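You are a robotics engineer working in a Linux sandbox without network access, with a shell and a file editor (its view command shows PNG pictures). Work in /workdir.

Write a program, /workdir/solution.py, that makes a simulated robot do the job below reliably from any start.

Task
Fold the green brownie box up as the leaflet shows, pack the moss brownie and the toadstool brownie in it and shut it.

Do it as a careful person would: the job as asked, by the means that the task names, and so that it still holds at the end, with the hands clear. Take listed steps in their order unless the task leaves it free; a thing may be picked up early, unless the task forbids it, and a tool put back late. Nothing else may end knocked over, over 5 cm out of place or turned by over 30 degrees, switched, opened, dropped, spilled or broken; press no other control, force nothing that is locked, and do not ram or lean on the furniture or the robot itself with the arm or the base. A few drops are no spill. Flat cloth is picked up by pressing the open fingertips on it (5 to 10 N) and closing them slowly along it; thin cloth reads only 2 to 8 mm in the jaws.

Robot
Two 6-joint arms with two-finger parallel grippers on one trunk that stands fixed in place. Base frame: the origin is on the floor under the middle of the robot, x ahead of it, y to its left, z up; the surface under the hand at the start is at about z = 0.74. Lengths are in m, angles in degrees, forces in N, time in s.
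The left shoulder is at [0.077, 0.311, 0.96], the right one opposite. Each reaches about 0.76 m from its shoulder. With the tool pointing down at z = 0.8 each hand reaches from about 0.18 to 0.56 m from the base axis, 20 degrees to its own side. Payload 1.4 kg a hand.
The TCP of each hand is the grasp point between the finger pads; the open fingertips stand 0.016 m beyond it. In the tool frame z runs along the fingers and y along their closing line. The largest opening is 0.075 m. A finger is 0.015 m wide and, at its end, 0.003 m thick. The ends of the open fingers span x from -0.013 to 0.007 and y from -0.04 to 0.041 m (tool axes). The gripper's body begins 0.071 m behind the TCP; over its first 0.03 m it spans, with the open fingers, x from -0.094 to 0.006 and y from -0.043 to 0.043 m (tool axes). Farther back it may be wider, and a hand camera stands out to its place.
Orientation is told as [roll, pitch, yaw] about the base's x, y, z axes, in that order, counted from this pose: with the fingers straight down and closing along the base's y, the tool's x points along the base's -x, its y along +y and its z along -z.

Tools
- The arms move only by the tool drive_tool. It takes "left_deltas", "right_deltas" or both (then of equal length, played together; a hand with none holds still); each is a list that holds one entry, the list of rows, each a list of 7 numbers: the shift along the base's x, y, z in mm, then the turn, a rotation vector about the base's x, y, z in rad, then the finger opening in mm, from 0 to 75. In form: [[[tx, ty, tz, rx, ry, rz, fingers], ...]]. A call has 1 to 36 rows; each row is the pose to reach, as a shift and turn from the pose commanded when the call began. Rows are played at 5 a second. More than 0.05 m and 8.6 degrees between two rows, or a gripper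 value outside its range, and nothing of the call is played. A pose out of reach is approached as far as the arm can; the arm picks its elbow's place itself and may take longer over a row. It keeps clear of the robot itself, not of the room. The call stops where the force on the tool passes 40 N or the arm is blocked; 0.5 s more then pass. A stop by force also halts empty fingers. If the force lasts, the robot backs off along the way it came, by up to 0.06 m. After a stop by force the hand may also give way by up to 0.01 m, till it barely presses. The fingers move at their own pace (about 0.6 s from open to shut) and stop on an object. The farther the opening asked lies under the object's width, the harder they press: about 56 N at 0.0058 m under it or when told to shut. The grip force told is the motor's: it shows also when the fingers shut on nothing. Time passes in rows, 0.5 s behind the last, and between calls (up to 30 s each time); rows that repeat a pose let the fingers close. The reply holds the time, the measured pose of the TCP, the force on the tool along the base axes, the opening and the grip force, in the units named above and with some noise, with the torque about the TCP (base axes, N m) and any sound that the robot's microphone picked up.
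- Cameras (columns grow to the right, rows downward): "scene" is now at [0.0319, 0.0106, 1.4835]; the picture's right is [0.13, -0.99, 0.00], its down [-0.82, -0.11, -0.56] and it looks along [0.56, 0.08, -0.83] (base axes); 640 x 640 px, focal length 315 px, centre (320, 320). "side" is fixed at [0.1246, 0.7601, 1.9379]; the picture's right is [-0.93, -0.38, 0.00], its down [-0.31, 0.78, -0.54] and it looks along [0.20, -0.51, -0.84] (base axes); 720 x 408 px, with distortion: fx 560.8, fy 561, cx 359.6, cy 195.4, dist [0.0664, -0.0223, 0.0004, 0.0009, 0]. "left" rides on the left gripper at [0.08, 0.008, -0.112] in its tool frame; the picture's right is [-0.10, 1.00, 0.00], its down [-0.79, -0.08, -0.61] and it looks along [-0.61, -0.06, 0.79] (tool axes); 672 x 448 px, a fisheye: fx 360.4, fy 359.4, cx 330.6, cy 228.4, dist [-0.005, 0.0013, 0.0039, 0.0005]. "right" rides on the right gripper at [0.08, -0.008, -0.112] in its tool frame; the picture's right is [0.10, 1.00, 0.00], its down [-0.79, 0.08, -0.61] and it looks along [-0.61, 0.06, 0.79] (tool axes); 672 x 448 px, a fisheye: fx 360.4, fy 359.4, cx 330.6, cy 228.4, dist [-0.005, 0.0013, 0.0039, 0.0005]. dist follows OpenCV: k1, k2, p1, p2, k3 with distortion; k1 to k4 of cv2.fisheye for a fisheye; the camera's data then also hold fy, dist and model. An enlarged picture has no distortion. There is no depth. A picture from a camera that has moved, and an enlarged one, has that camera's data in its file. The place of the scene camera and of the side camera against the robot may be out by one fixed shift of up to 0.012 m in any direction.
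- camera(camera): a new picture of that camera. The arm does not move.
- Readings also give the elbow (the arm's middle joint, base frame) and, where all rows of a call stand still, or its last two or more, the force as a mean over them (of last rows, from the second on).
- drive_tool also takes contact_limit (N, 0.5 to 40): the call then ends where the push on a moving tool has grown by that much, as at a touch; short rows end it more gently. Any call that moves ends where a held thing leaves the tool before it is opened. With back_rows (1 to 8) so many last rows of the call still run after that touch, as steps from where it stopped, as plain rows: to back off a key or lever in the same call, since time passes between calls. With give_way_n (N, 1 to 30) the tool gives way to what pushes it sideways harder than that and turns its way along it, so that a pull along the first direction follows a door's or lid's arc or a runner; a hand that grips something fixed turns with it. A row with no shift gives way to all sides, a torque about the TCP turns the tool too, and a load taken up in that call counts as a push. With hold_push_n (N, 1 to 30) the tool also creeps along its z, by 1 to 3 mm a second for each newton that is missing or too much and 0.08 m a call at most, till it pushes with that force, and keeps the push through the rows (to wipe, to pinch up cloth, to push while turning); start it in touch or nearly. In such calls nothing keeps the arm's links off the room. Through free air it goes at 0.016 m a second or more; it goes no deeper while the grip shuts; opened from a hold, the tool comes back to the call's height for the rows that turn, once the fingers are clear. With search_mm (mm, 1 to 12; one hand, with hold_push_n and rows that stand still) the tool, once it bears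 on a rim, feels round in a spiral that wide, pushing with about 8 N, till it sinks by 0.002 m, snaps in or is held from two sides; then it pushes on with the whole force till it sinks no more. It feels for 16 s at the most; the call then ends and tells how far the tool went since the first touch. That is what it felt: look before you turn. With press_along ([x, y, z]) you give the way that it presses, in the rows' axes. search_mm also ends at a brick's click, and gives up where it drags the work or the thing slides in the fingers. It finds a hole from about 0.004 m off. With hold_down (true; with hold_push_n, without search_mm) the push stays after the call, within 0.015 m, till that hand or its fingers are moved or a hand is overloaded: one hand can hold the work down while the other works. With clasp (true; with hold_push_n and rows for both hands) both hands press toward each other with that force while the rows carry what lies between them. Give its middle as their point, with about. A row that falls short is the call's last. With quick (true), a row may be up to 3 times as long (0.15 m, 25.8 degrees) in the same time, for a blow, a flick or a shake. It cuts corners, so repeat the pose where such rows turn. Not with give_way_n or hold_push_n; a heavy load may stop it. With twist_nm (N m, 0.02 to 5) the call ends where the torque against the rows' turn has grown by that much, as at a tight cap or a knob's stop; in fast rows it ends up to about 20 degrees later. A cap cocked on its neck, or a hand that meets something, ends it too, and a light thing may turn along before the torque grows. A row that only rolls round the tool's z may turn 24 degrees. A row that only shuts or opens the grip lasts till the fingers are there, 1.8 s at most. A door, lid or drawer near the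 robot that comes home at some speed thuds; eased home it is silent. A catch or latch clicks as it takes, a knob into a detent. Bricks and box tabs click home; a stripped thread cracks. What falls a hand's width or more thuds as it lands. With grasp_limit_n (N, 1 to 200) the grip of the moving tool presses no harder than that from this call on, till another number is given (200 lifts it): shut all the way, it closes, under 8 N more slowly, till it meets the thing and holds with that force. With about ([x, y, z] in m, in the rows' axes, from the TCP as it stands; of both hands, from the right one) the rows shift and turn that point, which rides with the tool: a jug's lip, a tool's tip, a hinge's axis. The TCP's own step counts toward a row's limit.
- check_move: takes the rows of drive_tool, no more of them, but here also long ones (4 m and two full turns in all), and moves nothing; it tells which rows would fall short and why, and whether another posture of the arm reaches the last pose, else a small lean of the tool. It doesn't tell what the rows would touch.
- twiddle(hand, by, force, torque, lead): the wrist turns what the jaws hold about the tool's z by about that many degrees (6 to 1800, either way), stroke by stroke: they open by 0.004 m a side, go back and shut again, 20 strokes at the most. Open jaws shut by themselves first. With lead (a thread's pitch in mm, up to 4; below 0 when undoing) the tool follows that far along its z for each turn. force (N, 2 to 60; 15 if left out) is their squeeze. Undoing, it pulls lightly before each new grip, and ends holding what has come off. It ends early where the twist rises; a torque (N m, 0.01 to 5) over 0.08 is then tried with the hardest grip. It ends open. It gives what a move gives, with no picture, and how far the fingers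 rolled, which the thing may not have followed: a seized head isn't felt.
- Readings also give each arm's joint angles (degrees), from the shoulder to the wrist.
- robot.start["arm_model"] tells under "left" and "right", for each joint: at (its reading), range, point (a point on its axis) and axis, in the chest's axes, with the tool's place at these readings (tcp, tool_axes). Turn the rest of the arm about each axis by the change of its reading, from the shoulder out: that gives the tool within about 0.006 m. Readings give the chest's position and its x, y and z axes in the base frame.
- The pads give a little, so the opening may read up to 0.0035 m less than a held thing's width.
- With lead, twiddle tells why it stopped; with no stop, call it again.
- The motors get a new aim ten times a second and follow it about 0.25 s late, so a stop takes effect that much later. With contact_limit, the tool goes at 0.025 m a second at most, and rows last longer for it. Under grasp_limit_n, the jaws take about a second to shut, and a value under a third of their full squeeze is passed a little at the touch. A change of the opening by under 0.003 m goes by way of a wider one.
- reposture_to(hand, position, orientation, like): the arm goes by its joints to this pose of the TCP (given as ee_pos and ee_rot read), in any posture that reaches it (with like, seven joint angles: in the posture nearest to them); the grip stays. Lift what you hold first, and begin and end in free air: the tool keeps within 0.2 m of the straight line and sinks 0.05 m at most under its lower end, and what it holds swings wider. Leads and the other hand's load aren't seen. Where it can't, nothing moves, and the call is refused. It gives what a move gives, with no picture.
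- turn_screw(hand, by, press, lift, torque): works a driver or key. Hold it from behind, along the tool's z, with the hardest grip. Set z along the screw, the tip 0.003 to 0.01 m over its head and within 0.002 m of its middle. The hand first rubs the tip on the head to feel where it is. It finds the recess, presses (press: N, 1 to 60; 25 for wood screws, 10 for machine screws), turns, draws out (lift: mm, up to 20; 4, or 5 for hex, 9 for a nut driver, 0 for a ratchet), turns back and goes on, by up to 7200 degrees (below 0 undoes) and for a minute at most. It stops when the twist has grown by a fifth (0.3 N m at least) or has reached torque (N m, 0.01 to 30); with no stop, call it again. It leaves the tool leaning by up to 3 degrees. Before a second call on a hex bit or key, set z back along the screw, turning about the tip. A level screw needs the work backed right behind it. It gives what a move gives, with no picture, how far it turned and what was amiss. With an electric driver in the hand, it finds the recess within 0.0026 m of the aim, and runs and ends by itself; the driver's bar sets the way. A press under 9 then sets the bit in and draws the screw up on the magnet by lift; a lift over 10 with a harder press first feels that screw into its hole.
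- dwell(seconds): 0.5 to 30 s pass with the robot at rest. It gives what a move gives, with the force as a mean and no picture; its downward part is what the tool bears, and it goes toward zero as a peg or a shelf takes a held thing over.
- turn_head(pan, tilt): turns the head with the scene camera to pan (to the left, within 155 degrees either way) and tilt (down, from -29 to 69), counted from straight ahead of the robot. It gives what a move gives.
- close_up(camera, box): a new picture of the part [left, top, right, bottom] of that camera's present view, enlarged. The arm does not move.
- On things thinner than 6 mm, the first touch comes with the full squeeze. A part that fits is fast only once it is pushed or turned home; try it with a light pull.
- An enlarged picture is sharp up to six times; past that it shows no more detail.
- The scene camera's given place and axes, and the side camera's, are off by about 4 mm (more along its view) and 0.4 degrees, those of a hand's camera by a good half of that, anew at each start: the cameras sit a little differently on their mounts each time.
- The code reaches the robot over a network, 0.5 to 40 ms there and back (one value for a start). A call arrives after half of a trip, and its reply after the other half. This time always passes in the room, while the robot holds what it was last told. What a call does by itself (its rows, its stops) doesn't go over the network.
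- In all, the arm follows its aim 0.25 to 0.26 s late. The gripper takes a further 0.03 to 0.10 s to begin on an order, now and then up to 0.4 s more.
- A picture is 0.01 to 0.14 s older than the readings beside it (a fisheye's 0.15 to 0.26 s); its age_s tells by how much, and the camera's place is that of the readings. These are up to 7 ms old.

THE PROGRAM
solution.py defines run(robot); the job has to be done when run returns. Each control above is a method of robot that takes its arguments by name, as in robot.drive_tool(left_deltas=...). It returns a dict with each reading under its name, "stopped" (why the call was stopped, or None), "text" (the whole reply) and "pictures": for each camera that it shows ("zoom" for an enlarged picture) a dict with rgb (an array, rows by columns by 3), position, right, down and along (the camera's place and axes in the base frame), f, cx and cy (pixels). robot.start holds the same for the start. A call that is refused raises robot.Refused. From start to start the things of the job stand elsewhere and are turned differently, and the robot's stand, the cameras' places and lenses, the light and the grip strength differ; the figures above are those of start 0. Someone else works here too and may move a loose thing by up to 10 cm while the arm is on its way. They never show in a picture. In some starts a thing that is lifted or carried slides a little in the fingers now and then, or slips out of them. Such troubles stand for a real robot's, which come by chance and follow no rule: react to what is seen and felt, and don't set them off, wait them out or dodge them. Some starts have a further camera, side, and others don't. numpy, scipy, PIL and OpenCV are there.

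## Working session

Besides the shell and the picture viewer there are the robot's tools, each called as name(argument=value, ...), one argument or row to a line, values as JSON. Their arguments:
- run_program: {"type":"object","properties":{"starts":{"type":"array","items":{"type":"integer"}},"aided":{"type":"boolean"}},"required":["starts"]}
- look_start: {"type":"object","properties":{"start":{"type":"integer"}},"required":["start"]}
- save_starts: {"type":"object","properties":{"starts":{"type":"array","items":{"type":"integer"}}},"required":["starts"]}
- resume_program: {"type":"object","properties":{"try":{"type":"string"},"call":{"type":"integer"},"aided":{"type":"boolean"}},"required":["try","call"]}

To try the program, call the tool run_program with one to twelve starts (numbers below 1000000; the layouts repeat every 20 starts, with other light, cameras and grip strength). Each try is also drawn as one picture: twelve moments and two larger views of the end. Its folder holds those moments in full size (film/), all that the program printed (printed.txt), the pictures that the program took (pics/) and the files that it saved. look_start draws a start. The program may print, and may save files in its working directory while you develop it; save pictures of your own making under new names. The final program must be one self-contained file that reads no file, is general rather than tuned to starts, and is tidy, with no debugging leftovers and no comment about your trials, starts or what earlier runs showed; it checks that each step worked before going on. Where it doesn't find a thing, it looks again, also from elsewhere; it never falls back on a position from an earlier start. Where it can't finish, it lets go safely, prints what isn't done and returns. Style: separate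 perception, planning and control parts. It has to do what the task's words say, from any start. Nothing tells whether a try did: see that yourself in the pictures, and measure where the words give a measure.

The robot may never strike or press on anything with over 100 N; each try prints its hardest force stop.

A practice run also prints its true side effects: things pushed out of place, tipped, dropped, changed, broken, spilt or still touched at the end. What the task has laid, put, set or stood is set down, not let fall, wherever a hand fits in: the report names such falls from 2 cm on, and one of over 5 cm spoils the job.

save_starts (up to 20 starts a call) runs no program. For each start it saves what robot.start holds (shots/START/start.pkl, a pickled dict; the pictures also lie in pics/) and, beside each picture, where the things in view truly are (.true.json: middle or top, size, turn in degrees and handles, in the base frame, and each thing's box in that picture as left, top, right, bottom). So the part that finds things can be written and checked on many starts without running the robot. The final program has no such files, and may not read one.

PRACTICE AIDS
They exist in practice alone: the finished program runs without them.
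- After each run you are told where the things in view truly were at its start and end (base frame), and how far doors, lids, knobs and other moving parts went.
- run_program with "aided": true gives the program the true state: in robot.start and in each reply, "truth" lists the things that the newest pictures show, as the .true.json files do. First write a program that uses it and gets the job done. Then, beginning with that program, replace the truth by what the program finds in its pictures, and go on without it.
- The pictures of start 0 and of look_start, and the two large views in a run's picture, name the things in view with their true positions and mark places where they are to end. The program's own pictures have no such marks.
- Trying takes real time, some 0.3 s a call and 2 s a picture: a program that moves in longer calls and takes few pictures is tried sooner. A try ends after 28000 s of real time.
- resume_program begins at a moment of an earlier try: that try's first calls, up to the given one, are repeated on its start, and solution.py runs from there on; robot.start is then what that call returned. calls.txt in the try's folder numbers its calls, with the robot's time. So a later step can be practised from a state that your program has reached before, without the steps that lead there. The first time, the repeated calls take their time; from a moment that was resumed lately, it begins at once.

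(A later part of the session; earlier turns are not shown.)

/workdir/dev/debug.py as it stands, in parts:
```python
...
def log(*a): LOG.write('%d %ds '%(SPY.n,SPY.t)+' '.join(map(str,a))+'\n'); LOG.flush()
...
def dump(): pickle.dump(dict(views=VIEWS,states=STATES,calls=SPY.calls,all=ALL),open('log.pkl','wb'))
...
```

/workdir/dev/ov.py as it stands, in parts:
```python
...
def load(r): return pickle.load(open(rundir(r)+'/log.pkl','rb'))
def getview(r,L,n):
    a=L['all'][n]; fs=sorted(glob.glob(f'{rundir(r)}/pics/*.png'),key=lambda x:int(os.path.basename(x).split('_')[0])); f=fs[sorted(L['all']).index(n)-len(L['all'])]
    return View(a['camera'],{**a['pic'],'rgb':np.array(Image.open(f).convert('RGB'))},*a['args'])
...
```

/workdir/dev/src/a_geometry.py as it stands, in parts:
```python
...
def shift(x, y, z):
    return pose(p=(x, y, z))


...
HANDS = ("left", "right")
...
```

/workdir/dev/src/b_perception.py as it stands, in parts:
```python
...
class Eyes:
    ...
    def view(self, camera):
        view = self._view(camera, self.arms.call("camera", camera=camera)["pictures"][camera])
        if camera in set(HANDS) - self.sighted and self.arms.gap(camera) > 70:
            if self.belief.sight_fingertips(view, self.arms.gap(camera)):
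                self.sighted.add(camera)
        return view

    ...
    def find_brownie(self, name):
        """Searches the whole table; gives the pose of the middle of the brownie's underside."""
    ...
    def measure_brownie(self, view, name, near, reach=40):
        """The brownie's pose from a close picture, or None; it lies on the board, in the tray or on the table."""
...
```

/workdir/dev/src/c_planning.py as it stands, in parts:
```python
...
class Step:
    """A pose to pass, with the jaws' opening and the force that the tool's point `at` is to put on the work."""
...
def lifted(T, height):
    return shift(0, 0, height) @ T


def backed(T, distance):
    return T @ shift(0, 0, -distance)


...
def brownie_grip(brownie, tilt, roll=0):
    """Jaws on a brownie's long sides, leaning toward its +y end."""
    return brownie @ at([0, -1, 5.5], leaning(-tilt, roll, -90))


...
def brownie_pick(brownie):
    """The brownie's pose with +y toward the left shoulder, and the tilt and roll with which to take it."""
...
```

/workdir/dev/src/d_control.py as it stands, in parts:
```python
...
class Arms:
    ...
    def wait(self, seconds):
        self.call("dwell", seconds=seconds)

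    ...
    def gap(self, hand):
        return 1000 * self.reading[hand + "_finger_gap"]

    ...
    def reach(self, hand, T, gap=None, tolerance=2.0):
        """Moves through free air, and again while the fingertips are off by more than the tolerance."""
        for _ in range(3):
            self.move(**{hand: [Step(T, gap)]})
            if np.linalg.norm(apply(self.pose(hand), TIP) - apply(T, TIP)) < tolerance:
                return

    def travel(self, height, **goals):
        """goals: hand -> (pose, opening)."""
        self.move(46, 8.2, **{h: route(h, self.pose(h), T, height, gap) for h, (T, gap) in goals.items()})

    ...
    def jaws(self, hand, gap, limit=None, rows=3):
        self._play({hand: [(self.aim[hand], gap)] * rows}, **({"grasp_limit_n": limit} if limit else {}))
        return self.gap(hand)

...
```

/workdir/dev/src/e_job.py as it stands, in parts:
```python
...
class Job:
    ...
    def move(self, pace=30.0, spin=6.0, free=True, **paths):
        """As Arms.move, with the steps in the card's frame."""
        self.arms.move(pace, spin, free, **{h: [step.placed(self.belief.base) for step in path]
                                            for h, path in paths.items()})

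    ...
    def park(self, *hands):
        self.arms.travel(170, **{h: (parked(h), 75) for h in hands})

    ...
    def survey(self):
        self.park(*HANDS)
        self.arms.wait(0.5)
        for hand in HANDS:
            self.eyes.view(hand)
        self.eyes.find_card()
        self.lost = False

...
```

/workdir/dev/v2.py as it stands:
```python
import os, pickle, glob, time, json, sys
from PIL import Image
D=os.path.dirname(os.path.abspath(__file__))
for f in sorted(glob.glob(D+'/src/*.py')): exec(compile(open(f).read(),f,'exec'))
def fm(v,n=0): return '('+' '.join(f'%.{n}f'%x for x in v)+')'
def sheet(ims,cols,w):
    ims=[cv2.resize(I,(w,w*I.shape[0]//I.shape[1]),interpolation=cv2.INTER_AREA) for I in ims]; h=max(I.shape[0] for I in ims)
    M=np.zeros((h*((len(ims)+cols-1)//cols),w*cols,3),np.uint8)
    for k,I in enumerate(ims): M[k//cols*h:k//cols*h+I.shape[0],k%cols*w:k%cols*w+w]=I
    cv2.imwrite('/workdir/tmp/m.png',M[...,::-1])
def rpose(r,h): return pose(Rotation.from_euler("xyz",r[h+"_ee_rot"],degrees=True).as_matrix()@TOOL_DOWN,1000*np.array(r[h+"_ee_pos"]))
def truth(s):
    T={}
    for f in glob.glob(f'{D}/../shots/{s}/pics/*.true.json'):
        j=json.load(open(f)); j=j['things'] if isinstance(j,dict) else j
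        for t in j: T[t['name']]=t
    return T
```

View /workdir/runs/054_start120/film/11_851s.png

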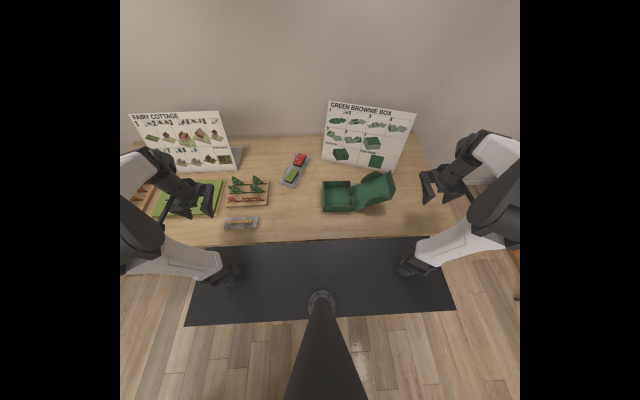

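```bash
cd /workdir/dev; cat > t18.py <<'E'
from ov import *
for r in sys.argv[1:]:
    L=load(r); last=None; print(r)
    for n in sorted(L['all']):
        for t in L['all'][n]['things']:
            if t['name']=='moss brownie':
                s=str({k:v for k,v in t.items() if k not in('box','name')})
                if s!=last: print('  ',n,s[:200]); last=s
E
python3 t18.py 054_start120 054_start134 053_start105 | cut -c1-220 | head -40; python3 - <<'E'
from ov import *
L=load('054_start120')
for n,name,k,rep,wh in L['calls']:
    if n in (340,341,342): print(n,{a:b for a,b in rep.items() if 'right' not in a})
E
```

```text
054_start120
   3 {'centre': [0.554, 0.136, 0.758], 'size': [0.05, 0.085, 0.02], 'yaw': -113.0, 'tilt': 0, 'foot_top_z': [0.748, 0.768]}
   352 {'centre': [0.554, 0.137, 0.758], 'size': [0.05, 0.085, 0.02], 'yaw': -113.0, 'tilt': 0, 'foot_top_z': [0.748, 0.768]}
   378 {'centre': [0.554, 0.135, 0.758], 'size': [0.05, 0.085, 0.02], 'yaw': -115.0, 'tilt': 0, 'foot_top_z': [0.748, 0.768]}
   404 {'centre': [0.553, 0.135, 0.758], 'size': [0.05, 0.085, 0.02], 'yaw': -116.0, 'tilt': 0, 'foot_top_z': [0.748, 0.768]}
   430 {'centre': [0.552, 0.133, 0.758], 'size': [0.05, 0.085, 0.02], 'yaw': -116.0, 'tilt': 0, 'foot_top_z': [0.748, 0.768]}
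   456 {'centre': [0.554, 0.136, 0.758], 'size': [0.05, 0.085, 0.02], 'yaw': -116.0, 'tilt': 0, 'foot_top_z': [0.748, 0.768]}
   481 {'centre': [0.553, 0.134, 0.758], 'size': [0.05, 0.085, 0.02], 'yaw': -117.0, 'tilt': 0, 'foot_top_z': [0.748, 0.768]}
   507 {'centre': [0.552, 0.132, 0.758], 'size': [0.05, 0.085, 0.02], 'yaw': -117.0, 'tilt': 0, 'foot_top_z': [0.748, 0.768]}
   534 {'centre': [0.552, 0.133, 0.758], 'size': [0.05, 0.085, 0.02], 'yaw': -116.0, 'tilt': 0, 'foot_top_z': [0.748, 0.768]}
054_start134
   3 {'centre': [0.425, 0.257, 0.758], 'size': [0.05, 0.085, 0.02], 'yaw': 100.0, 'tilt': 0, 'foot_top_z': [0.748, 0.768]}
   418 {'centre': [0.426, 0.257, 0.758], 'size': [0.05, 0.085, 0.02], 'yaw': 101.0, 'tilt': 0, 'foot_top_z': [0.748, 0.768]}
   443 {'centre': [0.426, 0.255, 0.758], 'size': [0.05, 0.085, 0.02], 'yaw': 100.0, 'tilt': 0, 'foot_top_z': [0.748, 0.768]}
   495 {'centre': [0.427, 0.25, 0.758], 'size': [0.05, 0.085, 0.02], 'yaw': 101.0, 'tilt': 0, 'foot_top_z': [0.748, 0.768]}
   520 {'centre': [0.428, 0.248, 0.758], 'size': [0.05, 0.085, 0.02], 'yaw': 101.0, 'tilt': 0, 'foot_top_z': [0.748, 0.768]}
053_start105
   3 {'centre': [0.467, 0.325, 0.758], 'size': [0.05, 0.085, 0.02], 'yaw': 103.0, 'tilt': 0, 'foot_top_z': [0.748, 0.768]}
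   325 {'centre': [0.37, -0.119, 0.835], 'size': [0.05, 0.085, 0.02], 'yaw': -4.0, 'tilt': 4, 'foot_top_z': [0.822, 0.849]}
   335 {'centre': [0.369, -0.112, 0.753], 'size': [0.05, 0.085, 0.02], 'yaw': -4.0, 'tilt': 0, 'foot_top_z': [0.743, 0.763]}
   366 {'centre': [0.367, -0.111, 0.753], 'size': [0.05, 0.085, 0.02], 'yaw': -2.0, 'tilt': 0, 'foot_top_z': [0.743, 0.763]}
   379 {'centre': [0.368, -0.113, 0.753], 'size': [0.05, 0.085, 0.02], 'yaw': -1.0, 'tilt': 0, 'foot_top_z': [0.743, 0.763]}
   396 {'centre': [0.367, -0.111, 0.753], 'size': [0.05, 0.085, 0.02], 'yaw': 1.0, 'tilt': 0, 'foot_top_z': [0.743, 0.763]}
   407 {'centre': [0.366, -0.111, 0.753], 'size': [0.05, 0.085, 0.02], 'yaw': 1.0, 'tilt': 0, 'foot_top_z': [0.743, 0.763]}
   418 {'centre': [0.366, -0.113, 0.753], 'size': [0.05, 0.085, 0.02], 'yaw': 1.0, 'tilt': 0, 'foot_top_z': [0.743, 0.763]}
   429 {'centre': [0.366, -0.114, 0.753], 'size': [0.05, 0.085, 0.02], 'yaw': 1.0, 'tilt': 0, 'foot_top_z': [0.743, 0.763]}
   435 {'centre': [0.364, -0.113, 0.753], 'size': [0.05, 0.085, 0.02], 'yaw': 3.0, 'tilt': 0, 'foot_top_z': [0.743, 0.763]}
   446 {'centre': [0.364, -0.113, 0.753], 'size': [0.05, 0.085, 0.02], 'yaw': 2.0, 'tilt': 0, 'foot_top_z': [0.743, 0.763]}
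   457 {'centre': [0.364, -0.115, 0.753], 'size': [0.05, 0.085, 0.02], 'yaw': 3.0, 'tilt': 0, 'foot_top_z': [0.743, 0.763]}
   468 {'centre': [0.363, -0.115, 0.753], 'size': [0.05, 0.085, 0.02], 'yaw': 3.0, 'tilt': 0, 'foot_top_z': [0.743, 0.763]}
   474 {'centre': [0.362, -0.113, 0.753], 'size': [0.05, 0.085, 0.02], 'yaw': 4.0, 'tilt': 0, 'foot_top_z': [0.743, 0.763]}
   496 {'centre': [0.362, -0.116, 0.753], 'size': [0.05, 0.085, 0.02], 'yaw': 4.0, 'tilt': 0, 'foot_top_z': [0.743, 0.763]}
   513 {'centre': [0.36, -0.116, 0.753], 'size': [0.05, 0.085, 0.02], 'yaw': 5.0, 'tilt': 0, 'foot_top_z': [0.743, 0.763]}
   524 {'centre': [0.36, -0.115, 0.753], 'size': [0.05, 0.085, 0.02], 'yaw': 5.0, 'tilt': 0, 'foot_top_z': [0.743, 0.763]}
   535 {'centre': [0.36, -0.119, 0.753], 'size': [0.05, 0.085, 0.02], 'yaw': 5.0, 'tilt': 0, 'foot_top_z': [0.743, 0.763]}
   546 {'centre': [0.36, -0.12, 0.753], 'size': [0.05, 0.085, 0.02], 'yaw': 5.0, 'tilt': 0, 'foot_top_z': [0.743, 0.763]}
   552 {'centre': [0.358, -0.12, 0.753], 'size': [0.05, 0.085, 0.02], 'yaw': 7.0, 'tilt': 0, 'foot_top_z': [0.743, 0.763]}
   563 {'centre': [0.357, -0.12, 0.753], 'size': [0.05, 0.085, 0.02], 'yaw': 7.0, 'tilt': 0, 'foot_top_z': [0.743, 0.763]}
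   572 {'centre': [0.357, -0.119, 0.753], 'size': [0.05, 0.085, 0.02], 'yaw': 6.0, 'tilt': 0, 'foot_top_z': [0.743, 0.763]}
   578 {'centre': [0.365, -0.119, 0.753], 'size': [0.05, 0.085, 0.02], 'yaw': -2.0, 'tilt': 0, 'foot_top_z': [0.743, 0.763]}
340 {'stopped': None, 'clock': 601.4, 'left_ee_pos': [0.5474, 0.1397, 0.7659], 'left_ee_rot': [-0.3, -22.3, -19.7], 'left_contact_force': [0.4, -1.0, 3.1], 'left_moment': [0.0, 0.08, -0.05], 'left_finger_gap': 0.0747, 'left_grip_force': 0.2, 'left_joint angles': [18.0, 54.4, 0.0, 74.8, 28.5, 89.1, -1.5], 'left_elbow': [0.2831, 0.227, 1.1141], "left joints allow a turn about the tool's z of": [120.0, -120.0], 'chest position': [0.0001, 0.0, 0.9601], 'chest axes': [[1.0, 0.0, 0.0], [0.0, 1.0, 0.0], [0.0, 0.0, 1.0]], 'head pan, tilt': [-3.1, 62.1]}
341 {'stopped': 'stopped in row 3 (left hand): the held thing left the tool; the commanded pose is now the measured one', 'clock': 605.0, 'left_ee_pos': [0.547, 0.1402, 0.7646], 'left_ee_rot': [-0.3, -22.2, -19.6], 'left_contact_force': [0.4, 0.5, 1.2], 'left_mean force': [-3.05, 0.16, 2.88], 'left_moment': [-0.01, 0.01, 0.01], 'left_finger_gap': 0.0414, 'left_grip_force': 0.0, 'left_joint angles': [18.0, 54.6, 0.0, 74.8, 28.4, 89.1, -1.5], 'left_elbow': [0.284, 0.2271, 1.113], "left joints allow a turn about the tool's z of": [120.0, -120.0], 'chest position': [0.0001, 0.0, 0.9601], 'chest axes': [[1.0, 0.0, 0.0], [0.0, 1.0, 0.0], [0.0, 0.0, 1.0]], 'head pan, tilt': [-3.1, 62.1], 'stopped in row 3 (left hand)': 'the held thing left the tool; the commanded pose is now the measured one'}
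342 {'stopped': None, 'clock': 606.3, 'left_ee_pos': [0.5468, 0.1418, 0.7628], 'left_ee_rot': [-0.3, -22.0, -19.2], 'left_contact_force': [-3.7, 1.4, 2.2], 'left_moment': [-0.01, 0.0, -0.04], 'left_finger_gap': 0.0483, 'left_grip_force': 0.0, 'left_joint angles': [17.8, 54.8, 0.0, 74.7, 28.5, 89.2, -1.3], 'left_elbow': [0.2842, 0.228, 1.1121], "left joints allow a turn about the tool's z of": [120.0, -120.0], 'chest position': [0.0001, 0.0, 0.9601], 'chest axes': [[1.0, 0.0, 0.0], [0.0, 1.0, 0.0], [0.0, 0.0, 1.0]], 'head pan, tilt': [-3.1, 62.1]}
```

```bash
cd /workdir/dev; python3 ov.py 054_start120 337,364,520 3 560 raw; grep -n 'moss' ../runs/054_start120/log.txt | head -12 | cut -c1-160
```

```text
195:323 580s == pack the moss brownie
199:333 592s  #333 moss brownie (556 130 748)66 true (554 136 748)67 t0
200:336 597s  #336 moss brownie (555 134 748)66 true (554 136 748)67 t0
203:342 606s !! <run_path>.Stumble: the jaws missed the moss brownie ['pack:1666', 'carry:1696']
211:354 620s == pack the moss brownie
214:361 626s  #361 moss brownie (555 129 748)66 true (554 137 748)67 t0
215:364 631s  #364 moss brownie (557 132 748)63 true (554 137 748)67 t0
217:368 640s !! <run_path>.Stumble: the jaws missed the moss brownie ['pack:1666', 'carry:1696']
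225:380 654s == pack the moss brownie
228:387 660s  #387 moss brownie (554 128 748)63 true (554 135 748)65 t0
229:390 665s  #390 moss brownie (557 130 748)63 true (554 135 748)65 t0
231:394 671s !! <run_path>.Stumble: the jaws missed the moss brownie ['pack:1666', 'carry:1696']Traceback (most recent call last):
  File "/workdir/dev/ov.py", line 26, in <module>
    v=getview(r,L,n); w=[w for w in L['views'] if w['n']==n]
  File "/workdir/dev/ov.py", line 6, in getview
    a=L['all'][n]; fs=sorted(glob.glob(f'{rundir(r)}/pics/*.png'),key=lambda x:int(os.path.basename(x).split('_')[0])); f=fs[sorted(L['all']).index(n)-len(L['all'])]
      ~~~~~~~~^^^
KeyError: 337
```

```bash
cd /workdir/dev; python3 - <<'E'
from ov import *
ims=[]
for r,ns in (('054_start120',(336,364,516)),('054_start134',None)):
    L=load(r)
    ks=[n for n in sorted(L['all']) if L['all'][n]['camera']=='left']
    if ns is None: ns=[n for n in ks if any(c[0]==n and 'carry' in c[4] for c in L['calls'])][:3]
    for n in ns:
        n=min(ks,key=lambda k:abs(k-n)); v=getview(r,L,n); I=v.picture['rgb'][120:400,170:500]; ims.append(cv2.resize(I,None,fx=1.6,fy=1.6)); print(r,n)
sheet(ims,3,528)
E
```

```text
054_start120 336
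054_start120 364
054_start120 519
054_start134 403
054_start134 430
054_start134 455
```

View /workdir/tmp/m.png

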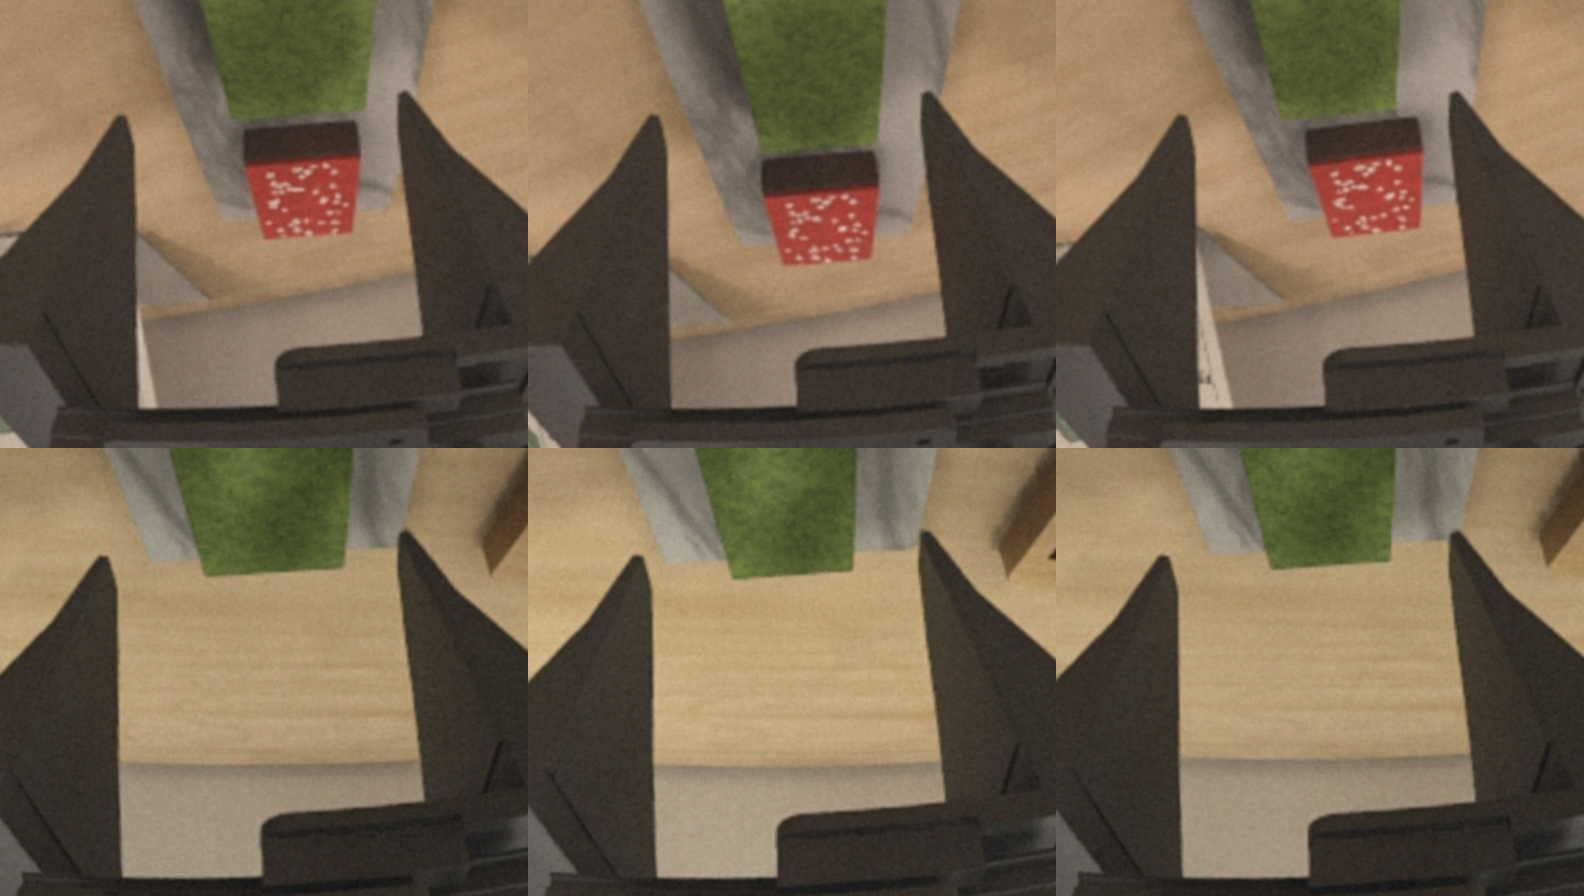

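```bash
cd /workdir/dev; cat mk.py; cat x2.py | head -30; grep -n 'def \|^class ' src/b_perception.py src/a_geometry.py | cut -c1-170
```

```text
# mk.py [final] [until=a,b] [maxt=N] [from=RUN:CALL]
import sys,glob,os,pickle,base64
D=os.path.dirname(os.path.abspath(__file__)); o=dict((a.split('=')+[''])[:2] for a in sys.argv[1:])
s=''.join(open(f).read() for f in sorted(glob.glob(D+'/src/*.py')))
if 'final' not in o:
    st=b''
    if 'from' in o:
        r,c=o['from'].split(':'); S=pickle.load(open(sorted(glob.glob(f'{D}/../runs/{r}*'))[0]+'/log.pkl','rb'))['states'][int(c)]; print(S['name']); st=base64.b64encode(pickle.dumps(S))
    s+=open(D+'/debug.py').read()+'UNTIL=%r; MAXT=%s; CAP=%s; STATE=%r\n'%([u for u in o.get('until','').split(',') if u],o.get('maxt',3),o.get('cap',1000),st)
    if 'extra' in o: s+=open(D+'/'+o['extra']).read()
compile(s,'s','exec'); open(D+'/../solution.py','w').write(s)
INJECT={1:[('click_wall','before')],3:[('raise_wall','after')],6:[('fold_wing','before','near wing')],16:[('fold_flap','before'),('press_lid','before')]}

LAY={0: (409, -101), 1: (270, -127), 2: (368, -106), 3: (489, -118), 4: (365, -176), 5: (331, -52), 6: (448, -182), 7: (272, -33), 8: (405, -176), 9: (365, -219), 10: (301, -74), 11: (394, -152), 12: (358, 21), 13: (447, -144), 14: (276, -108), 15: (305, -119), 16: (352, -98), 17: (352, -173), 18: (356, -153), 19: (345, -189)}
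def inject(name,plan):
    f=getattr(Job,name)
    def g(s,*a,**k):
        todo=[p for p in INJECT.get(getattr(s,'lay',None),[]) if p[0]==name and p[2:]==a[:len(p)-2]]
        for p in todo: INJECT[s.lay].remove(p); break
        if todo and todo[0][1]=='before': raise Stumble('injected')
        o=f(s,*a,**k)
        if name=='survey': s.lay=min(LAY,key=lambda n:np.hypot(*(s.belief.base[:2,3]-LAY[n]))); log('layout',s.lay)
        if todo: raise Stumble('injected')
        return o
    setattr(Job,name,g)
for n in {'survey'}|{p[0] for v in INJECT.values() for p in v}: inject(n,INJECT)
src/b_perception.py:5:def sample(image, pixels):
src/b_perception.py:10:class View:
src/b_perception.py:13:    def __init__(self, camera, picture, tools, gaps, tint=None):
src/b_perception.py:30:    def pixels(self, points):
src/b_perception.py:39:    def _rays(self):
src/b_perception.py:45:    def _tint(self, hues):
src/b_perception.py:54:    def _hide(self, solids, margin):
src/b_perception.py:62:    def _hide_platform(self):
src/b_perception.py:69:def best_match(view, frame, likeness, centre, reach, step, shapes):
src/b_perception.py:92:def match_card(view, frame, base, angles, reach, yaws):
src/b_perception.py:102:def match_brownie(view, frame, name, top, reach, step, yaws):
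src/b_perception.py:116:def match_fingertip(view, corners, way):
src/b_perception.py:129:def card_solids():
src/b_perception.py:151:def cast(frames, rays):
src/b_perception.py:166:def green_borders(view, frames):
src/b_perception.py:187:class CardFit:
src/b_perception.py:196:    def __init__(self, view, place, guess):
src/b_perception.py:204:    def _improve(self, scatter, tries, widths):
src/b_perception.py:240:    def _clashes(self):
src/b_perception.py:246:    def convincing(self):
src/b_perception.py:249:    def contrary(self):
src/b_perception.py:253:class Belief:
src/b_perception.py:261:    def __init__(self):
src/b_perception.py:266:    def angles(self):
src/b_perception.py:269:    def joint_errors(self, hand):
src/b_perception.py:272:    def put(self, base, slide, swing, lean=0.3):
src/b_perception.py:277:    def stir(self, slide, swing, lean=0.3):
src/b_perception.py:283:    def expect(self, angles, spread):
src/b_perception.py:286:    def loosen(self, names, spread):
src/b_perception.py:290:    def rivals(self, guesses):
src/b_perception.py:299:    def adopt(self, rival):
src/b_perception.py:302:    def _reset(self, index, mean, spread):
src/b_perception.py:306:    def camera(self, view, x=None):
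src/b_perception.py:315:    def sight_fingertips(self, view, gap):
src/b_perception.py:317:        def shown(errors):
src/b_perception.py:331:    def _correct(self, change, certainty):
src/b_perception.py:338:    def absorb(self, view, loaded):
src/b_perception.py:346:        def seen(x):
src/b_perception.py:349:        def place(u):
src/b_perception.py:369:class Eyes:
src/b_perception.py:374:    def __init__(self, arms, belief):
src/b_perception.py:379:    def _view(self, camera, picture, tint=None):
src/b_perception.py:382:    def view(self, camera):
src/b_perception.py:389:    def face(self, pan=0):
src/b_perception.py:396:    def close_up(self, points, margin=22):
src/b_perception.py:405:    def _card_view(self, camera, belief):
src/b_perception.py:410:    def _likeliest(self, rivals, views):
src/b_perception.py:417:    def _settle(self, rivals, views):
src/b_perception.py:424:    def _search(self, rivals, overview, near, reach, swing, views=()):
src/b_perception.py:432:    def look(self, *cameras, guesses=()):
src/b_perception.py:447:    def find_card(self):
src/b_perception.py:454:    def find_brownie(self, name):
src/b_perception.py:469:    def measure_brownie(self, view, name, near, reach=40):
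src/a_geometry.py:20:class Stumble(Exception):
src/a_geometry.py:29:def turn(axis, degrees):
src/a_geometry.py:35:def rotvec(R):
src/a_geometry.py:39:def unit(degrees):
src/a_geometry.py:43:def pose(R=np.eye(3), p=(0, 0, 0)):
src/a_geometry.py:49:def shift(x, y, z):
src/a_geometry.py:53:def twist(change, point=np.zeros(3)):
src/a_geometry.py:59:def about(point, axis, degrees):
src/a_geometry.py:64:def inv(T):
src/a_geometry.py:68:def apply(T, points):
src/a_geometry.py:72:def blend(A, B, s):
src/a_geometry.py:77:def apart(A, B):
src/a_geometry.py:81:def bearing(vector):
src/a_geometry.py:85:def block(xs, ys, zs):
src/a_geometry.py:89:def rod(a, b, radius):
src/a_geometry.py:109:def inverse_kinematics(hand, T):
src/a_geometry.py:126:def arm_chain(hand, q):
src/a_geometry.py:144:def tool_pose(hand, q):
src/a_geometry.py:148:def joint_margin(hand, T):
src/a_geometry.py:154:def joint_torques(hand, q, force, point):
src/a_geometry.py:159:def leaned_within_reach(hand, T):
src/a_geometry.py:169:def arm_solids(hand, T, gap):
src/a_geometry.py:186:def mirrored(half):
src/a_geometry.py:190:def cut_pattern():
src/a_geometry.py:217:def ears_of(side):
src/a_geometry.py:221:def panel_poses(base, angles):
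src/a_geometry.py:230:def panel_outlines(base, angles):
src/a_geometry.py:234:def on_table(x, y, yaw):
src/a_geometry.py:238:def flattened(T):
src/a_geometry.py:242:def lasting_fold(bend):
src/a_geometry.py:247:def in_tray(base, T):
```

```bash
cd /workdir/dev; sed -n '/^class Eyes/,$p' src/b_perception.py
```

```text
class Eyes:
    """Takes pictures and keeps the belief up to date with them."""
    HEAD = dict(pan=-3, tilt=62)
    TABLE_MIDDLE = on_table(430, -50, 0)

    def __init__(self, arms, belief):
        self.arms, self.belief, self.overview = arms, belief, None
        self.sighted = set()  # hands whose cameras have seen their own fingertips
        self.doubts = []      # the angles that creases would have if the step in hand had gone wrong

    def _view(self, camera, picture, tint=None):
        return View(camera, picture, {h: self.arms.read(h) for h in HANDS}, {h: self.arms.gap(h) for h in HANDS}, tint)

    def view(self, camera):
        view = self._view(camera, self.arms.call("camera", camera=camera)["pictures"][camera])
        if camera in set(HANDS) - self.sighted and self.arms.gap(camera) > 70:
            if self.belief.sight_fingertips(view, self.arms.gap(camera)):
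                self.sighted.add(camera)
        return view

    def face(self, pan=0):
        """Turns the head, so far from its usual place, and takes the whole scene."""
        self.arms.call("turn_head", pan=self.HEAD["pan"] + pan, tilt=self.HEAD["tilt"])
        self.arms.wait(0.5)
        self.overview = self.view("scene")
        return self.overview

    def close_up(self, points, margin=22):
        pixels = self.overview.pixels(apply(inv(self.overview.frame), points))
        size = np.array(self.overview.green.shape[::-1])
        half = min(max(60, np.ptp(pixels, axis=0).max() / 2 + margin), size.min() / 2)
        middle = np.clip((pixels.min(0) + pixels.max(0)) / 2, half, size - half)
        box = [int(edge) for edge in (*middle - half, *middle + half)]
        reply = self.arms.call("close_up", camera="scene", box=box)
        return self._view("scene", reply["pictures"]["zoom"], self.overview.tint)

    def _card_view(self, camera, belief):
        if camera == "scene":
            return self.close_up(np.vstack(panel_outlines(belief.base, belief.angles)))
        return self.view(camera)

    def _likeliest(self, rivals, views):
        """The rival that explains the views best once it has learned from them, and its fits; the first is favoured."""
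        trials = [(twin, [twin.absorb(view, view.tool is not None and self.arms.loaded(view.camera)) for view in views])
                  for twin in copy.deepcopy(rivals)]
        scores = [sum(fit.merit for fit in fits) for _, fits in trials]
        return trials[np.argmax(np.add(scores, 2 * np.eye(len(scores))[0]))]

    def _settle(self, rivals, views):
        winner, fits = self._likeliest(rivals, views)
        if not any(fit.convincing() for fit in fits) or any(fit.contrary() for fit in fits):
            return False
        self.belief.adopt(winner)
        return True

    def _search(self, rivals, overview, near, reach, swing, views=()):
        shares, yaws = [], range(-swing, swing + 1, 4)
        for rival in rivals:
            share, base = match_card(overview, rival.camera(overview), near, rival.angles, reach, yaws)
            rival.put(base, 10, 4)
            shares.append(share)
        return max(shares) > 0.2 and self._settle(rivals, [self._card_view("scene", rivals[np.argmax(shares)]), *views])

    def look(self, *cameras, guesses=()):
        """Measures the card with these cameras, and searches for it if it isn't where it should be.

        guesses are other angles that its creases may have."""
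        self.arms.wait(0.5)  # a picture is older than the readings beside it
        views = [self._card_view(camera, self.belief) for camera in cameras]
        rivals = self.belief.rivals([*guesses, *self.doubts])
        if self._settle(rivals, views):
            return
        if "scene" not in cameras and self._settle(rivals, [self._card_view("scene", self.belief), *views]):
            return
        level, views = self.belief.base[2, 2] > 0.99, [view for view in views if view.tool is not None]
        if not (level and self._search(rivals, self.view("scene"), self.belief.base, 140, 40, views)):
            raise Stumble("the card doesn't look as it should")

    def find_card(self):
        """Searches the whole table, with the hands out of the way."""
        for pan in (0, -25, 25):
            if self._search(self.belief.rivals(self.doubts), self.face(pan), self.TABLE_MIDDLE, 350, 180):
                return self.face() if pan else None
        raise Stumble("the card isn't to be seen")

    def find_brownie(self, name):
        """Searches the whole table; gives the pose of the middle of the brownie's underside."""
        top = self.TABLE_MIDDLE[:3, 3] + [0, 120, BOARD + BROWNIE[2]]
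        for pan in (0, 30, -25):
            view = self.face(pan)
            share, found = match_brownie(view, self.belief.camera(view), name, top, 400, 4, range(0, 180, 10))
            found = self.measure_brownie(self.close_up(found[None, :3, 3]), name, found) if share > 0.25 else None
            if found is not None:
                break
        if pan:
            self.face()
        if found is None:
            raise Stumble(f"the {name} isn't to be seen")
        return found

    def measure_brownie(self, view, name, near, reach=40):
        """The brownie's pose from a close picture, or None; it lies on the board, in the tray or on the table."""
        frame, yaw = self.belief.camera(view), bearing(near[:3, 0])
        share, found = match_brownie(view, frame, name, [*near[:2, 3], TABLE + BOARD + BROWNIE[2]], reach, 2,
                                     yaw + np.arange(-30, 31, 5))
        around = apply(found, block((-37, 37), range(-30, 31, 5), (-BROWNIE[2],)))
        pixels = view.pixels(apply(inv(frame), around))
        over_red, over_blue = sample(view.hues, pixels)[sample(view.clear, pixels) > 0].T
        if share < 0.3 or not len(over_red):
            return None
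        grey = np.mean((np.abs(over_red) < 0.08) & (np.abs(over_blue) < 0.12))
        ground = TABLE + (CARD if in_tray(self.belief.base, found) else BOARD if grey > 0.3 else 0)
        _, found = match_brownie(view, frame, name, [*found[:2, 3], ground + BROWNIE[2]], 14, 1,
                                 bearing(found[:3, 0]) + np.arange(-4, 4.1))
        return shift(0, 0, -BROWNIE[2]) @ found
```

```bash
cd /workdir/dev; cat > x3.py <<'E'
def squeeze(s,name,limits):
    A=s.arms; s.park(*HANDS); brownie=s.eyes.find_brownie(name)
    def hover(brownie):
        brownie,tilt,roll=brownie_pick(brownie)
        A.travel(110,left=(lifted(brownie_grip(brownie,tilt,roll),40),72)); A.wait(.5)
        b=s.eyes.measure_brownie(s.eyes.view('left'),name,brownie,110)
        grip=brownie_grip(b,tilt,roll); A.reach('left',backed(lifted(grip,30),0)@shift(25,0,-25)); A.wait(.6); s.eyes.view('left'); log('WIDTH',name,SPY.n)
        return b,grip
    g=lambda:'%.1f/%.1f'%(A.gap('left'),A.reading['left_grip_force'])
    for L in limits:
        brownie,grip=hover(brownie)
        A.reach('left',lifted(grip,20)); A.move(free=False,left=[Step(grip,rows=3)])
        A.jaws('left',58,200,rows=2); t=SPY.t; o=[]
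        try:
            A.jaws('left',0,L,rows=1); o.append('t%.1f '%(SPY.t-t)+g())
            for _ in range(4): A.wait(.5); o.append(g())
            A.carrying=True
            A.move(left=[Step(lifted(grip,60))]); o.append('up '+g())
            A.move(46,8,left=[Step(shift(0,-40,0)@lifted(grip,90)),Step(lifted(grip,60))]); o.append(g()); A.wait(3); s.eyes.view('left'); o.append(g())
            t=[t for t in SPY.truth if t['name']==name]; o.append(str(t and (t[0]['centre'][2],t[0]['tilt'])))
            A.move(10,free=False,left=[Step(lifted(grip,.5),rows=4)]); o.append('down '+g())
        except Stumble as e: o.append(str(e)[:60])
        A.carrying=False; log('SQ',name,L,*o)
        A.jaws('left',64,200); A.move(left=[Step(lifted(grip,40))])
    hover(brownie); dump()
def run2(s):
    s.survey(); squeeze(s,'moss brownie',(2,3,4,5,7)); squeeze(s,'toadstool brownie',(4,4,4,5.5))
Job.run=run2
E
python3 mk.py extra=x3.py
```

```text
(no output)
```

run_program(
  starts=[120,134,107],
  aided=true,
)

```text
start 120: the program ran to its end; ended at 291 s after 246 calls; force stops 0; side effects: bake toadstool was dropped, not set down; toadstool brownie was let fall 7 cm into its place; picture: runs/055_start120/film.png
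truly, at the start (base frame, m): green brownie box middle [0.409, -0.101, 0.741], turned 162.0 degrees; moss brownie middle [0.554, 0.136, 0.758], turned -113.0 degrees; green brownie box inside top [0.409, -0.103, 0.743], turned 162.0 degrees; toadstool brownie middle [0.664, 0.089, 0.758], turned -113.0 degrees; cottage door middle [0.408, 0.422, 0.775], turned -90.0 degrees; forked fir half middle [0.458, 0.412, 0.788], turned -90.0 degrees; green brownie box right back ear middle [0.281, -0.161, 0.741], turned to 0.0 degrees (shut 90.0, open 0.0); wafer ridge roll middle [0.298, 0.37, 0.76], turned 0.0 degrees; green brownie box right side middle [0.312, -0.068, 0.741], turned to -0.0 degrees (shut 90.0, open 0.0); green brownie box back wall middle [0.377, -0.199, 0.741], turned to -0.0 degrees (shut 90.0, open 0.0); marble wafer board middle [0.298, 0.37, 0.748], turned -90.0 degrees; pointed fir half middle [0.508, 0.412, 0.792], turned -90.0 degrees; green brownie box right lid wing middle [0.259, -0.267, 0.741], turned to 0.0 degrees (shut 90.0, open 0.0); cottage fence middle [0.408, 0.325, 0.771], turned -90.0 degrees; green brownie box lid middle [0.346, -0.292, 0.741], turned to -0.0 degrees (shut 90.0, open 0.0); fir drying rack middle [0.458, 0.36, 0.749], turned -90.0 degrees
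truly, at the end (base frame, m): green brownie box middle [0.409, -0.101, 0.741], turned 162.0 degrees; moss brownie middle [0.552, 0.137, 0.758], turned -110.0 degrees; green brownie box inside top [0.409, -0.103, 0.743], turned 162.0 degrees; toadstool brownie middle [0.656, 0.07, 0.758], turned -111.0 degrees; marble brownie board middle [0.609, 0.112, 0.744], turned -113.0 degrees; green brownie box left front ear middle [0.538, -0.041, 0.741], turned to -0.0 degrees (shut 90.0, open 0.0); green brownie box inner wall middle [0.464, 0.063, 0.741], turned to -0.0 degrees (shut 90.0, open 0.0); green brownie box wall top middle [0.453, 0.03, 0.741], turned to -0.0 degrees (shut 90.0, open 0.0); green brownie box front wall middle [0.442, -0.003, 0.741], turned to -0.0 degrees (shut 90.0, open 0.0); green brownie box lid flap middle [0.316, -0.38, 0.741], turned to -0.0 degrees (shut 90.0, open 0.0); pointed fir half middle [0.508, 0.308, 0.792], turned -90.0 degrees; green brownie box left side middle [0.507, -0.134, 0.741], turned to -0.0 degrees (shut 90.0, open 0.0); green brownie box lid middle [0.346, -0.292, 0.741], turned to -0.0 degrees (shut 90.0, open 0.0); green brownie box right lid wing middle [0.259, -0.267, 0.741], turned to 0.0 degrees (shut 90.0, open 0.0); forked fir half middle [0.458, 0.308, 0.788], turned -90.0 degrees; green brownie box right front ear middle [0.343, 0.024, 0.741], turned to -0.0 degrees (shut 90.0, open 0.0)
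truly, parts that move: green brownie box right back ear turns from 90 (shut) to 0 (open) degrees: 0 at the start, 0 to 0 on the way, 0 at the end; green brownie box right side turns from 90 (shut) to 0 (open) degrees: -0 at the start, -0 to -0 on the way, -0 at the end; green brownie box back wall turns from 90 (shut) to 0 (open) degrees: -0 at the start, -0 to -0 on the way, -0 at the end; green brownie box right lid wing turns from 90 (shut) to 0 (open) degrees: 0 at the start, 0 to 0 on the way, 0 at the end; green brownie box lid turns from 90 (shut) to 0 (open) degrees: -0 at the start, -0 to -0 on the way, -0 at the end; green brownie box lid flap turns from 90 (shut) to 0 (open) degrees: -0 at the start, -0 to -0 on the way, -0 at the end; green brownie box left lid wing turns from 90 (shut) to 0 (open) degrees: 0 at the start, 0 to 0 on the way, 0 at the end; green brownie box inner wall turns from 90 (shut) to 0 (open) degrees: -0 at the start, -0 to -0 on the way, -0 at the end

start 134: the program ran to its end; ended at 263 s after 233 calls; force stops 0; side effects: none; picture: runs/055_start134/film.png
truly, at the start (base frame, m): green brownie box middle [0.276, -0.108, 0.741], turned -166.0 degrees; moss brownie middle [0.425, 0.257, 0.758], turned 100.0 degrees; green brownie box inside top [0.276, -0.11, 0.743], turned -166.0 degrees; toadstool brownie middle [0.307, 0.237, 0.758], turned 100.0 degrees; marble brownie board middle [0.366, 0.247, 0.744], turned 100.0 degrees; green brownie box left side middle [0.376, -0.083, 0.741], turned to -0.0 degrees (shut 90.0, open 0.0); green brownie box back wall middle [0.301, -0.208, 0.741], turned to -0.0 degrees (shut 90.0, open 0.0); green brownie box left back ear middle [0.4, -0.178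, 0.741], turned to 0.0 degrees (shut 90.0, open 0.0); green brownie box front wall middle [0.251, -0.008, 0.741], turned to -0.0 degrees (shut 90.0, open 0.0); green brownie box left front ear middle [0.353, 0.011, 0.741], turned to -0.0 degrees (shut 90.0, open 0.0); green brownie box right side middle [0.176, -0.133, 0.741], turned to -0.0 degrees (shut 90.0, open 0.0); green brownie box wall top middle [0.243, 0.026, 0.741], turned to -0.0 degrees (shut 90.0, open 0.0); green brownie box right back ear middle [0.2, -0.228, 0.741], turned to 0.0 degrees (shut 90.0, open 0.0); green brownie box right front ear middle [0.153, -0.038, 0.741], turned to -0.0 degrees (shut 90.0, open 0.0); green brownie box inner wall middle [0.234, 0.059, 0.741], turned to -0.0 degrees (shut 90.0, open 0.0); forked fir half middle [0.408, 0.408, 0.788], turned -90.0 degrees
truly, at the end (base frame, m): green brownie box middle [0.276, -0.108, 0.741], turned -166.0 degrees; moss brownie middle [0.428, 0.255, 0.758], turned 100.0 degrees; green brownie box inside top [0.276, -0.11, 0.743], turned -166.0 degrees; toadstool brownie middle [0.316, 0.238, 0.758], turned 98.0 degrees; marble brownie board middle [0.366, 0.247, 0.744], turned 100.0 degrees; green brownie box inner wall middle [0.234, 0.059, 0.741], turned to -0.0 degrees (shut 90.0, open 0.0); cottage fence middle [0.358, 0.425, 0.771], turned -90.0 degrees; green brownie box lid flap middle [0.347, -0.394, 0.741], turned to -0.0 degrees (shut 90.0, open 0.0); forked fir half middle [0.408, 0.408, 0.788], turned -90.0 degrees; green brownie box right lid wing middle [0.238, -0.329, 0.741], turned to 0.0 degrees (shut 90.0, open 0.0); green brownie box wall top middle [0.243, 0.026, 0.741], turned to -0.0 degrees (shut 90.0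, open 0.0); pointed fir half middle [0.458, 0.408, 0.792], turned -90.0 degrees; green brownie box lid middle [0.325, -0.304, 0.741], turned to -0.0 degrees (shut 90.0, open 0.0); green brownie box left front ear middle [0.353, 0.011, 0.741], turned to -0.0 degrees (shut 90.0, open 0.0); wafer ridge roll middle [0.248, 0.47, 0.76], turned 0.0 degrees; marble wafer board middle [0.248, 0.47, 0.748], turned -90.0 degrees
truly, parts that move: green brownie box left side turns from 90 (shut) to 0 (open) degrees: -0 at the start, -0 to -0 on the way, -0 at the end; green brownie box back wall turns from 90 (shut) to 0 (open) degrees: -0 at the start, -0 to -0 on the way, -0 at the end; green brownie box left back ear turns from 90 (shut) to 0 (open) degrees: 0 at the start, 0 to 0 on the way, 0 at the end; green brownie box front wall turns from 90 (shut) to 0 (open) degrees: -0 at the start, -0 to -0 on the way, -0 at the end; green brownie box left front ear turns from 90 (shut) to 0 (open) degrees: -0 at the start, -0 to -0 on the way, -0 at the end; green brownie box right side turns from 90 (shut) to 0 (open) degrees: -0 at the start, -0 to -0 on the way, -0 at the end; green brownie box wall top turns from 90 (shut) to 0 (open) degrees: -0 at the start, -0 to -0 on the way, -0 at the end; green brownie box right back ear turns from 90 (shut) to 0 (open) degrees: 0 at the start, 0 to 0 on the way, 0 at the end

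start 107: the program ran to its end; ended at 273 s after 243 calls; force stops 0; side effects: none; picture: runs/055_start107/film.png
truly, at the start (base frame, m): green brownie box middle [0.272, -0.033, 0.741], turned 167.0 degrees; moss brownie middle [0.417, 0.313, 0.758], turned 108.0 degrees; green brownie box inside top [0.272, -0.034, 0.743], turned 167.0 degrees; toadstool brownie middle [0.303, 0.275, 0.758], turned 108.0 degrees; green brownie box lid flap middle [0.208, -0.32, 0.741], turned to -0.0 degrees (shut 90.0, open 0.0); green brownie box left lid wing middle [0.316, -0.252, 0.741], turned to 0.0 degrees (shut 90.0, open 0.0); green brownie box lid middle [0.229, -0.229, 0.741], turned to -0.0 degrees (shut 90.0, open 0.0); forked fir half middle [0.408, 0.458, 0.788], turned -90.0 degrees; cottage fence middle [0.358, 0.475, 0.771], turned -90.0 degrees; marble brownie board middle [0.36, 0.294, 0.744], turned 108.0 degrees; pointed fir half middle [0.458, 0.458, 0.792], turned -90.0 degrees; wafer ridge roll middle [0.248, 0.52, 0.76], turned 0.0 degrees; green brownie box left back ear middle [0.352, -0.15, 0.741], turned to 0.0 degrees (shut 90.0, open 0.0); green brownie box right lid wing middle [0.14, -0.213, 0.741], turned to 0.0 degrees (shut 90.0, open 0.0); marble wafer board middle [0.248, 0.52, 0.748], turned -90.0 degrees; fir drying rack middle [0.408, 0.51, 0.749], turned -90.0 degrees
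truly, at the end (base frame, m): green brownie box middle [0.272, -0.033, 0.741], turned 167.0 degrees; moss brownie middle [0.409, 0.316, 0.758], turned 107.0 degrees; green brownie box inside top [0.272, -0.034, 0.743], turned 167.0 degrees; toadstool brownie middle [0.304, 0.281, 0.758], turned 108.0 degrees; marble brownie board middle [0.36, 0.294, 0.744], turned 108.0 degrees; green brownie box inner wall middle [0.31, 0.136, 0.741], turned to -0.0 degrees (shut 90.0, open 0.0); green brownie box wall top middle [0.302, 0.102, 0.741], turned to -0.0 degrees (shut 90.0, open 0.0); cottage fence middle [0.358, 0.475, 0.771], turned -90.0 degrees; green brownie box front wall middle [0.295, 0.068, 0.741], turned to -0.0 degrees (shut 90.0, open 0.0); green brownie box right front ear middle [0.193, 0.085, 0.741], turned to -0.0 degrees (shut 90.0, open 0.0); forked fir half middle [0.408, 0.458, 0.788], turned -90.0 degrees; green brownie box lid flap middle [0.208, -0.32, 0.741], turned to -0.0 degrees (shut 90.0, open 0.0); wafer ridge roll middle [0.248, 0.52, 0.76], turned 0.0 degrees; pointed fir half middle [0.458, 0.458, 0.792], turned -90.0 degrees; marble wafer board middle [0.248, 0.52, 0.748], turned -90.0 degrees; green brownie box left front ear middle [0.394, 0.04, 0.741], turned to -0.0 degrees (shut 90.0, open 0.0)
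truly, parts that move: green brownie box lid flap turns from 90 (shut) to 0 (open) degrees: -0 at the start, -0 to -0 on the way, -0 at the end; green brownie box left lid wing turns from 90 (shut) to 0 (open) degrees: 0 at the start, 0 to 0 on the way, 0 at the end; green brownie box lid turns from 90 (shut) to 0 (open) degrees: -0 at the start, -0 to -0 on the way, -0 at the end; green brownie box left back ear turns from 90 (shut) to 0 (open) degrees: 0 at the start, 0 to 0 on the way, 0 at the end; green brownie box right lid wing turns from 90 (shut) to 0 (open) degrees: 0 at the start, 0 to 0 on the way, 0 at the end; green brownie box inner wall turns from 90 (shut) to 0 (open) degrees: -0 at the start, -0 to -0 on the way, -0 at the end; green brownie box wall top turns from 90 (shut) to 0 (open) degrees: -0 at the start, -0 to -0 on the way, -0 at the end; green brownie box front wall turns from 90 (shut) to 0 (open) degrees: -0 at the start, -0 to -0 on the way, -0 at the end
```

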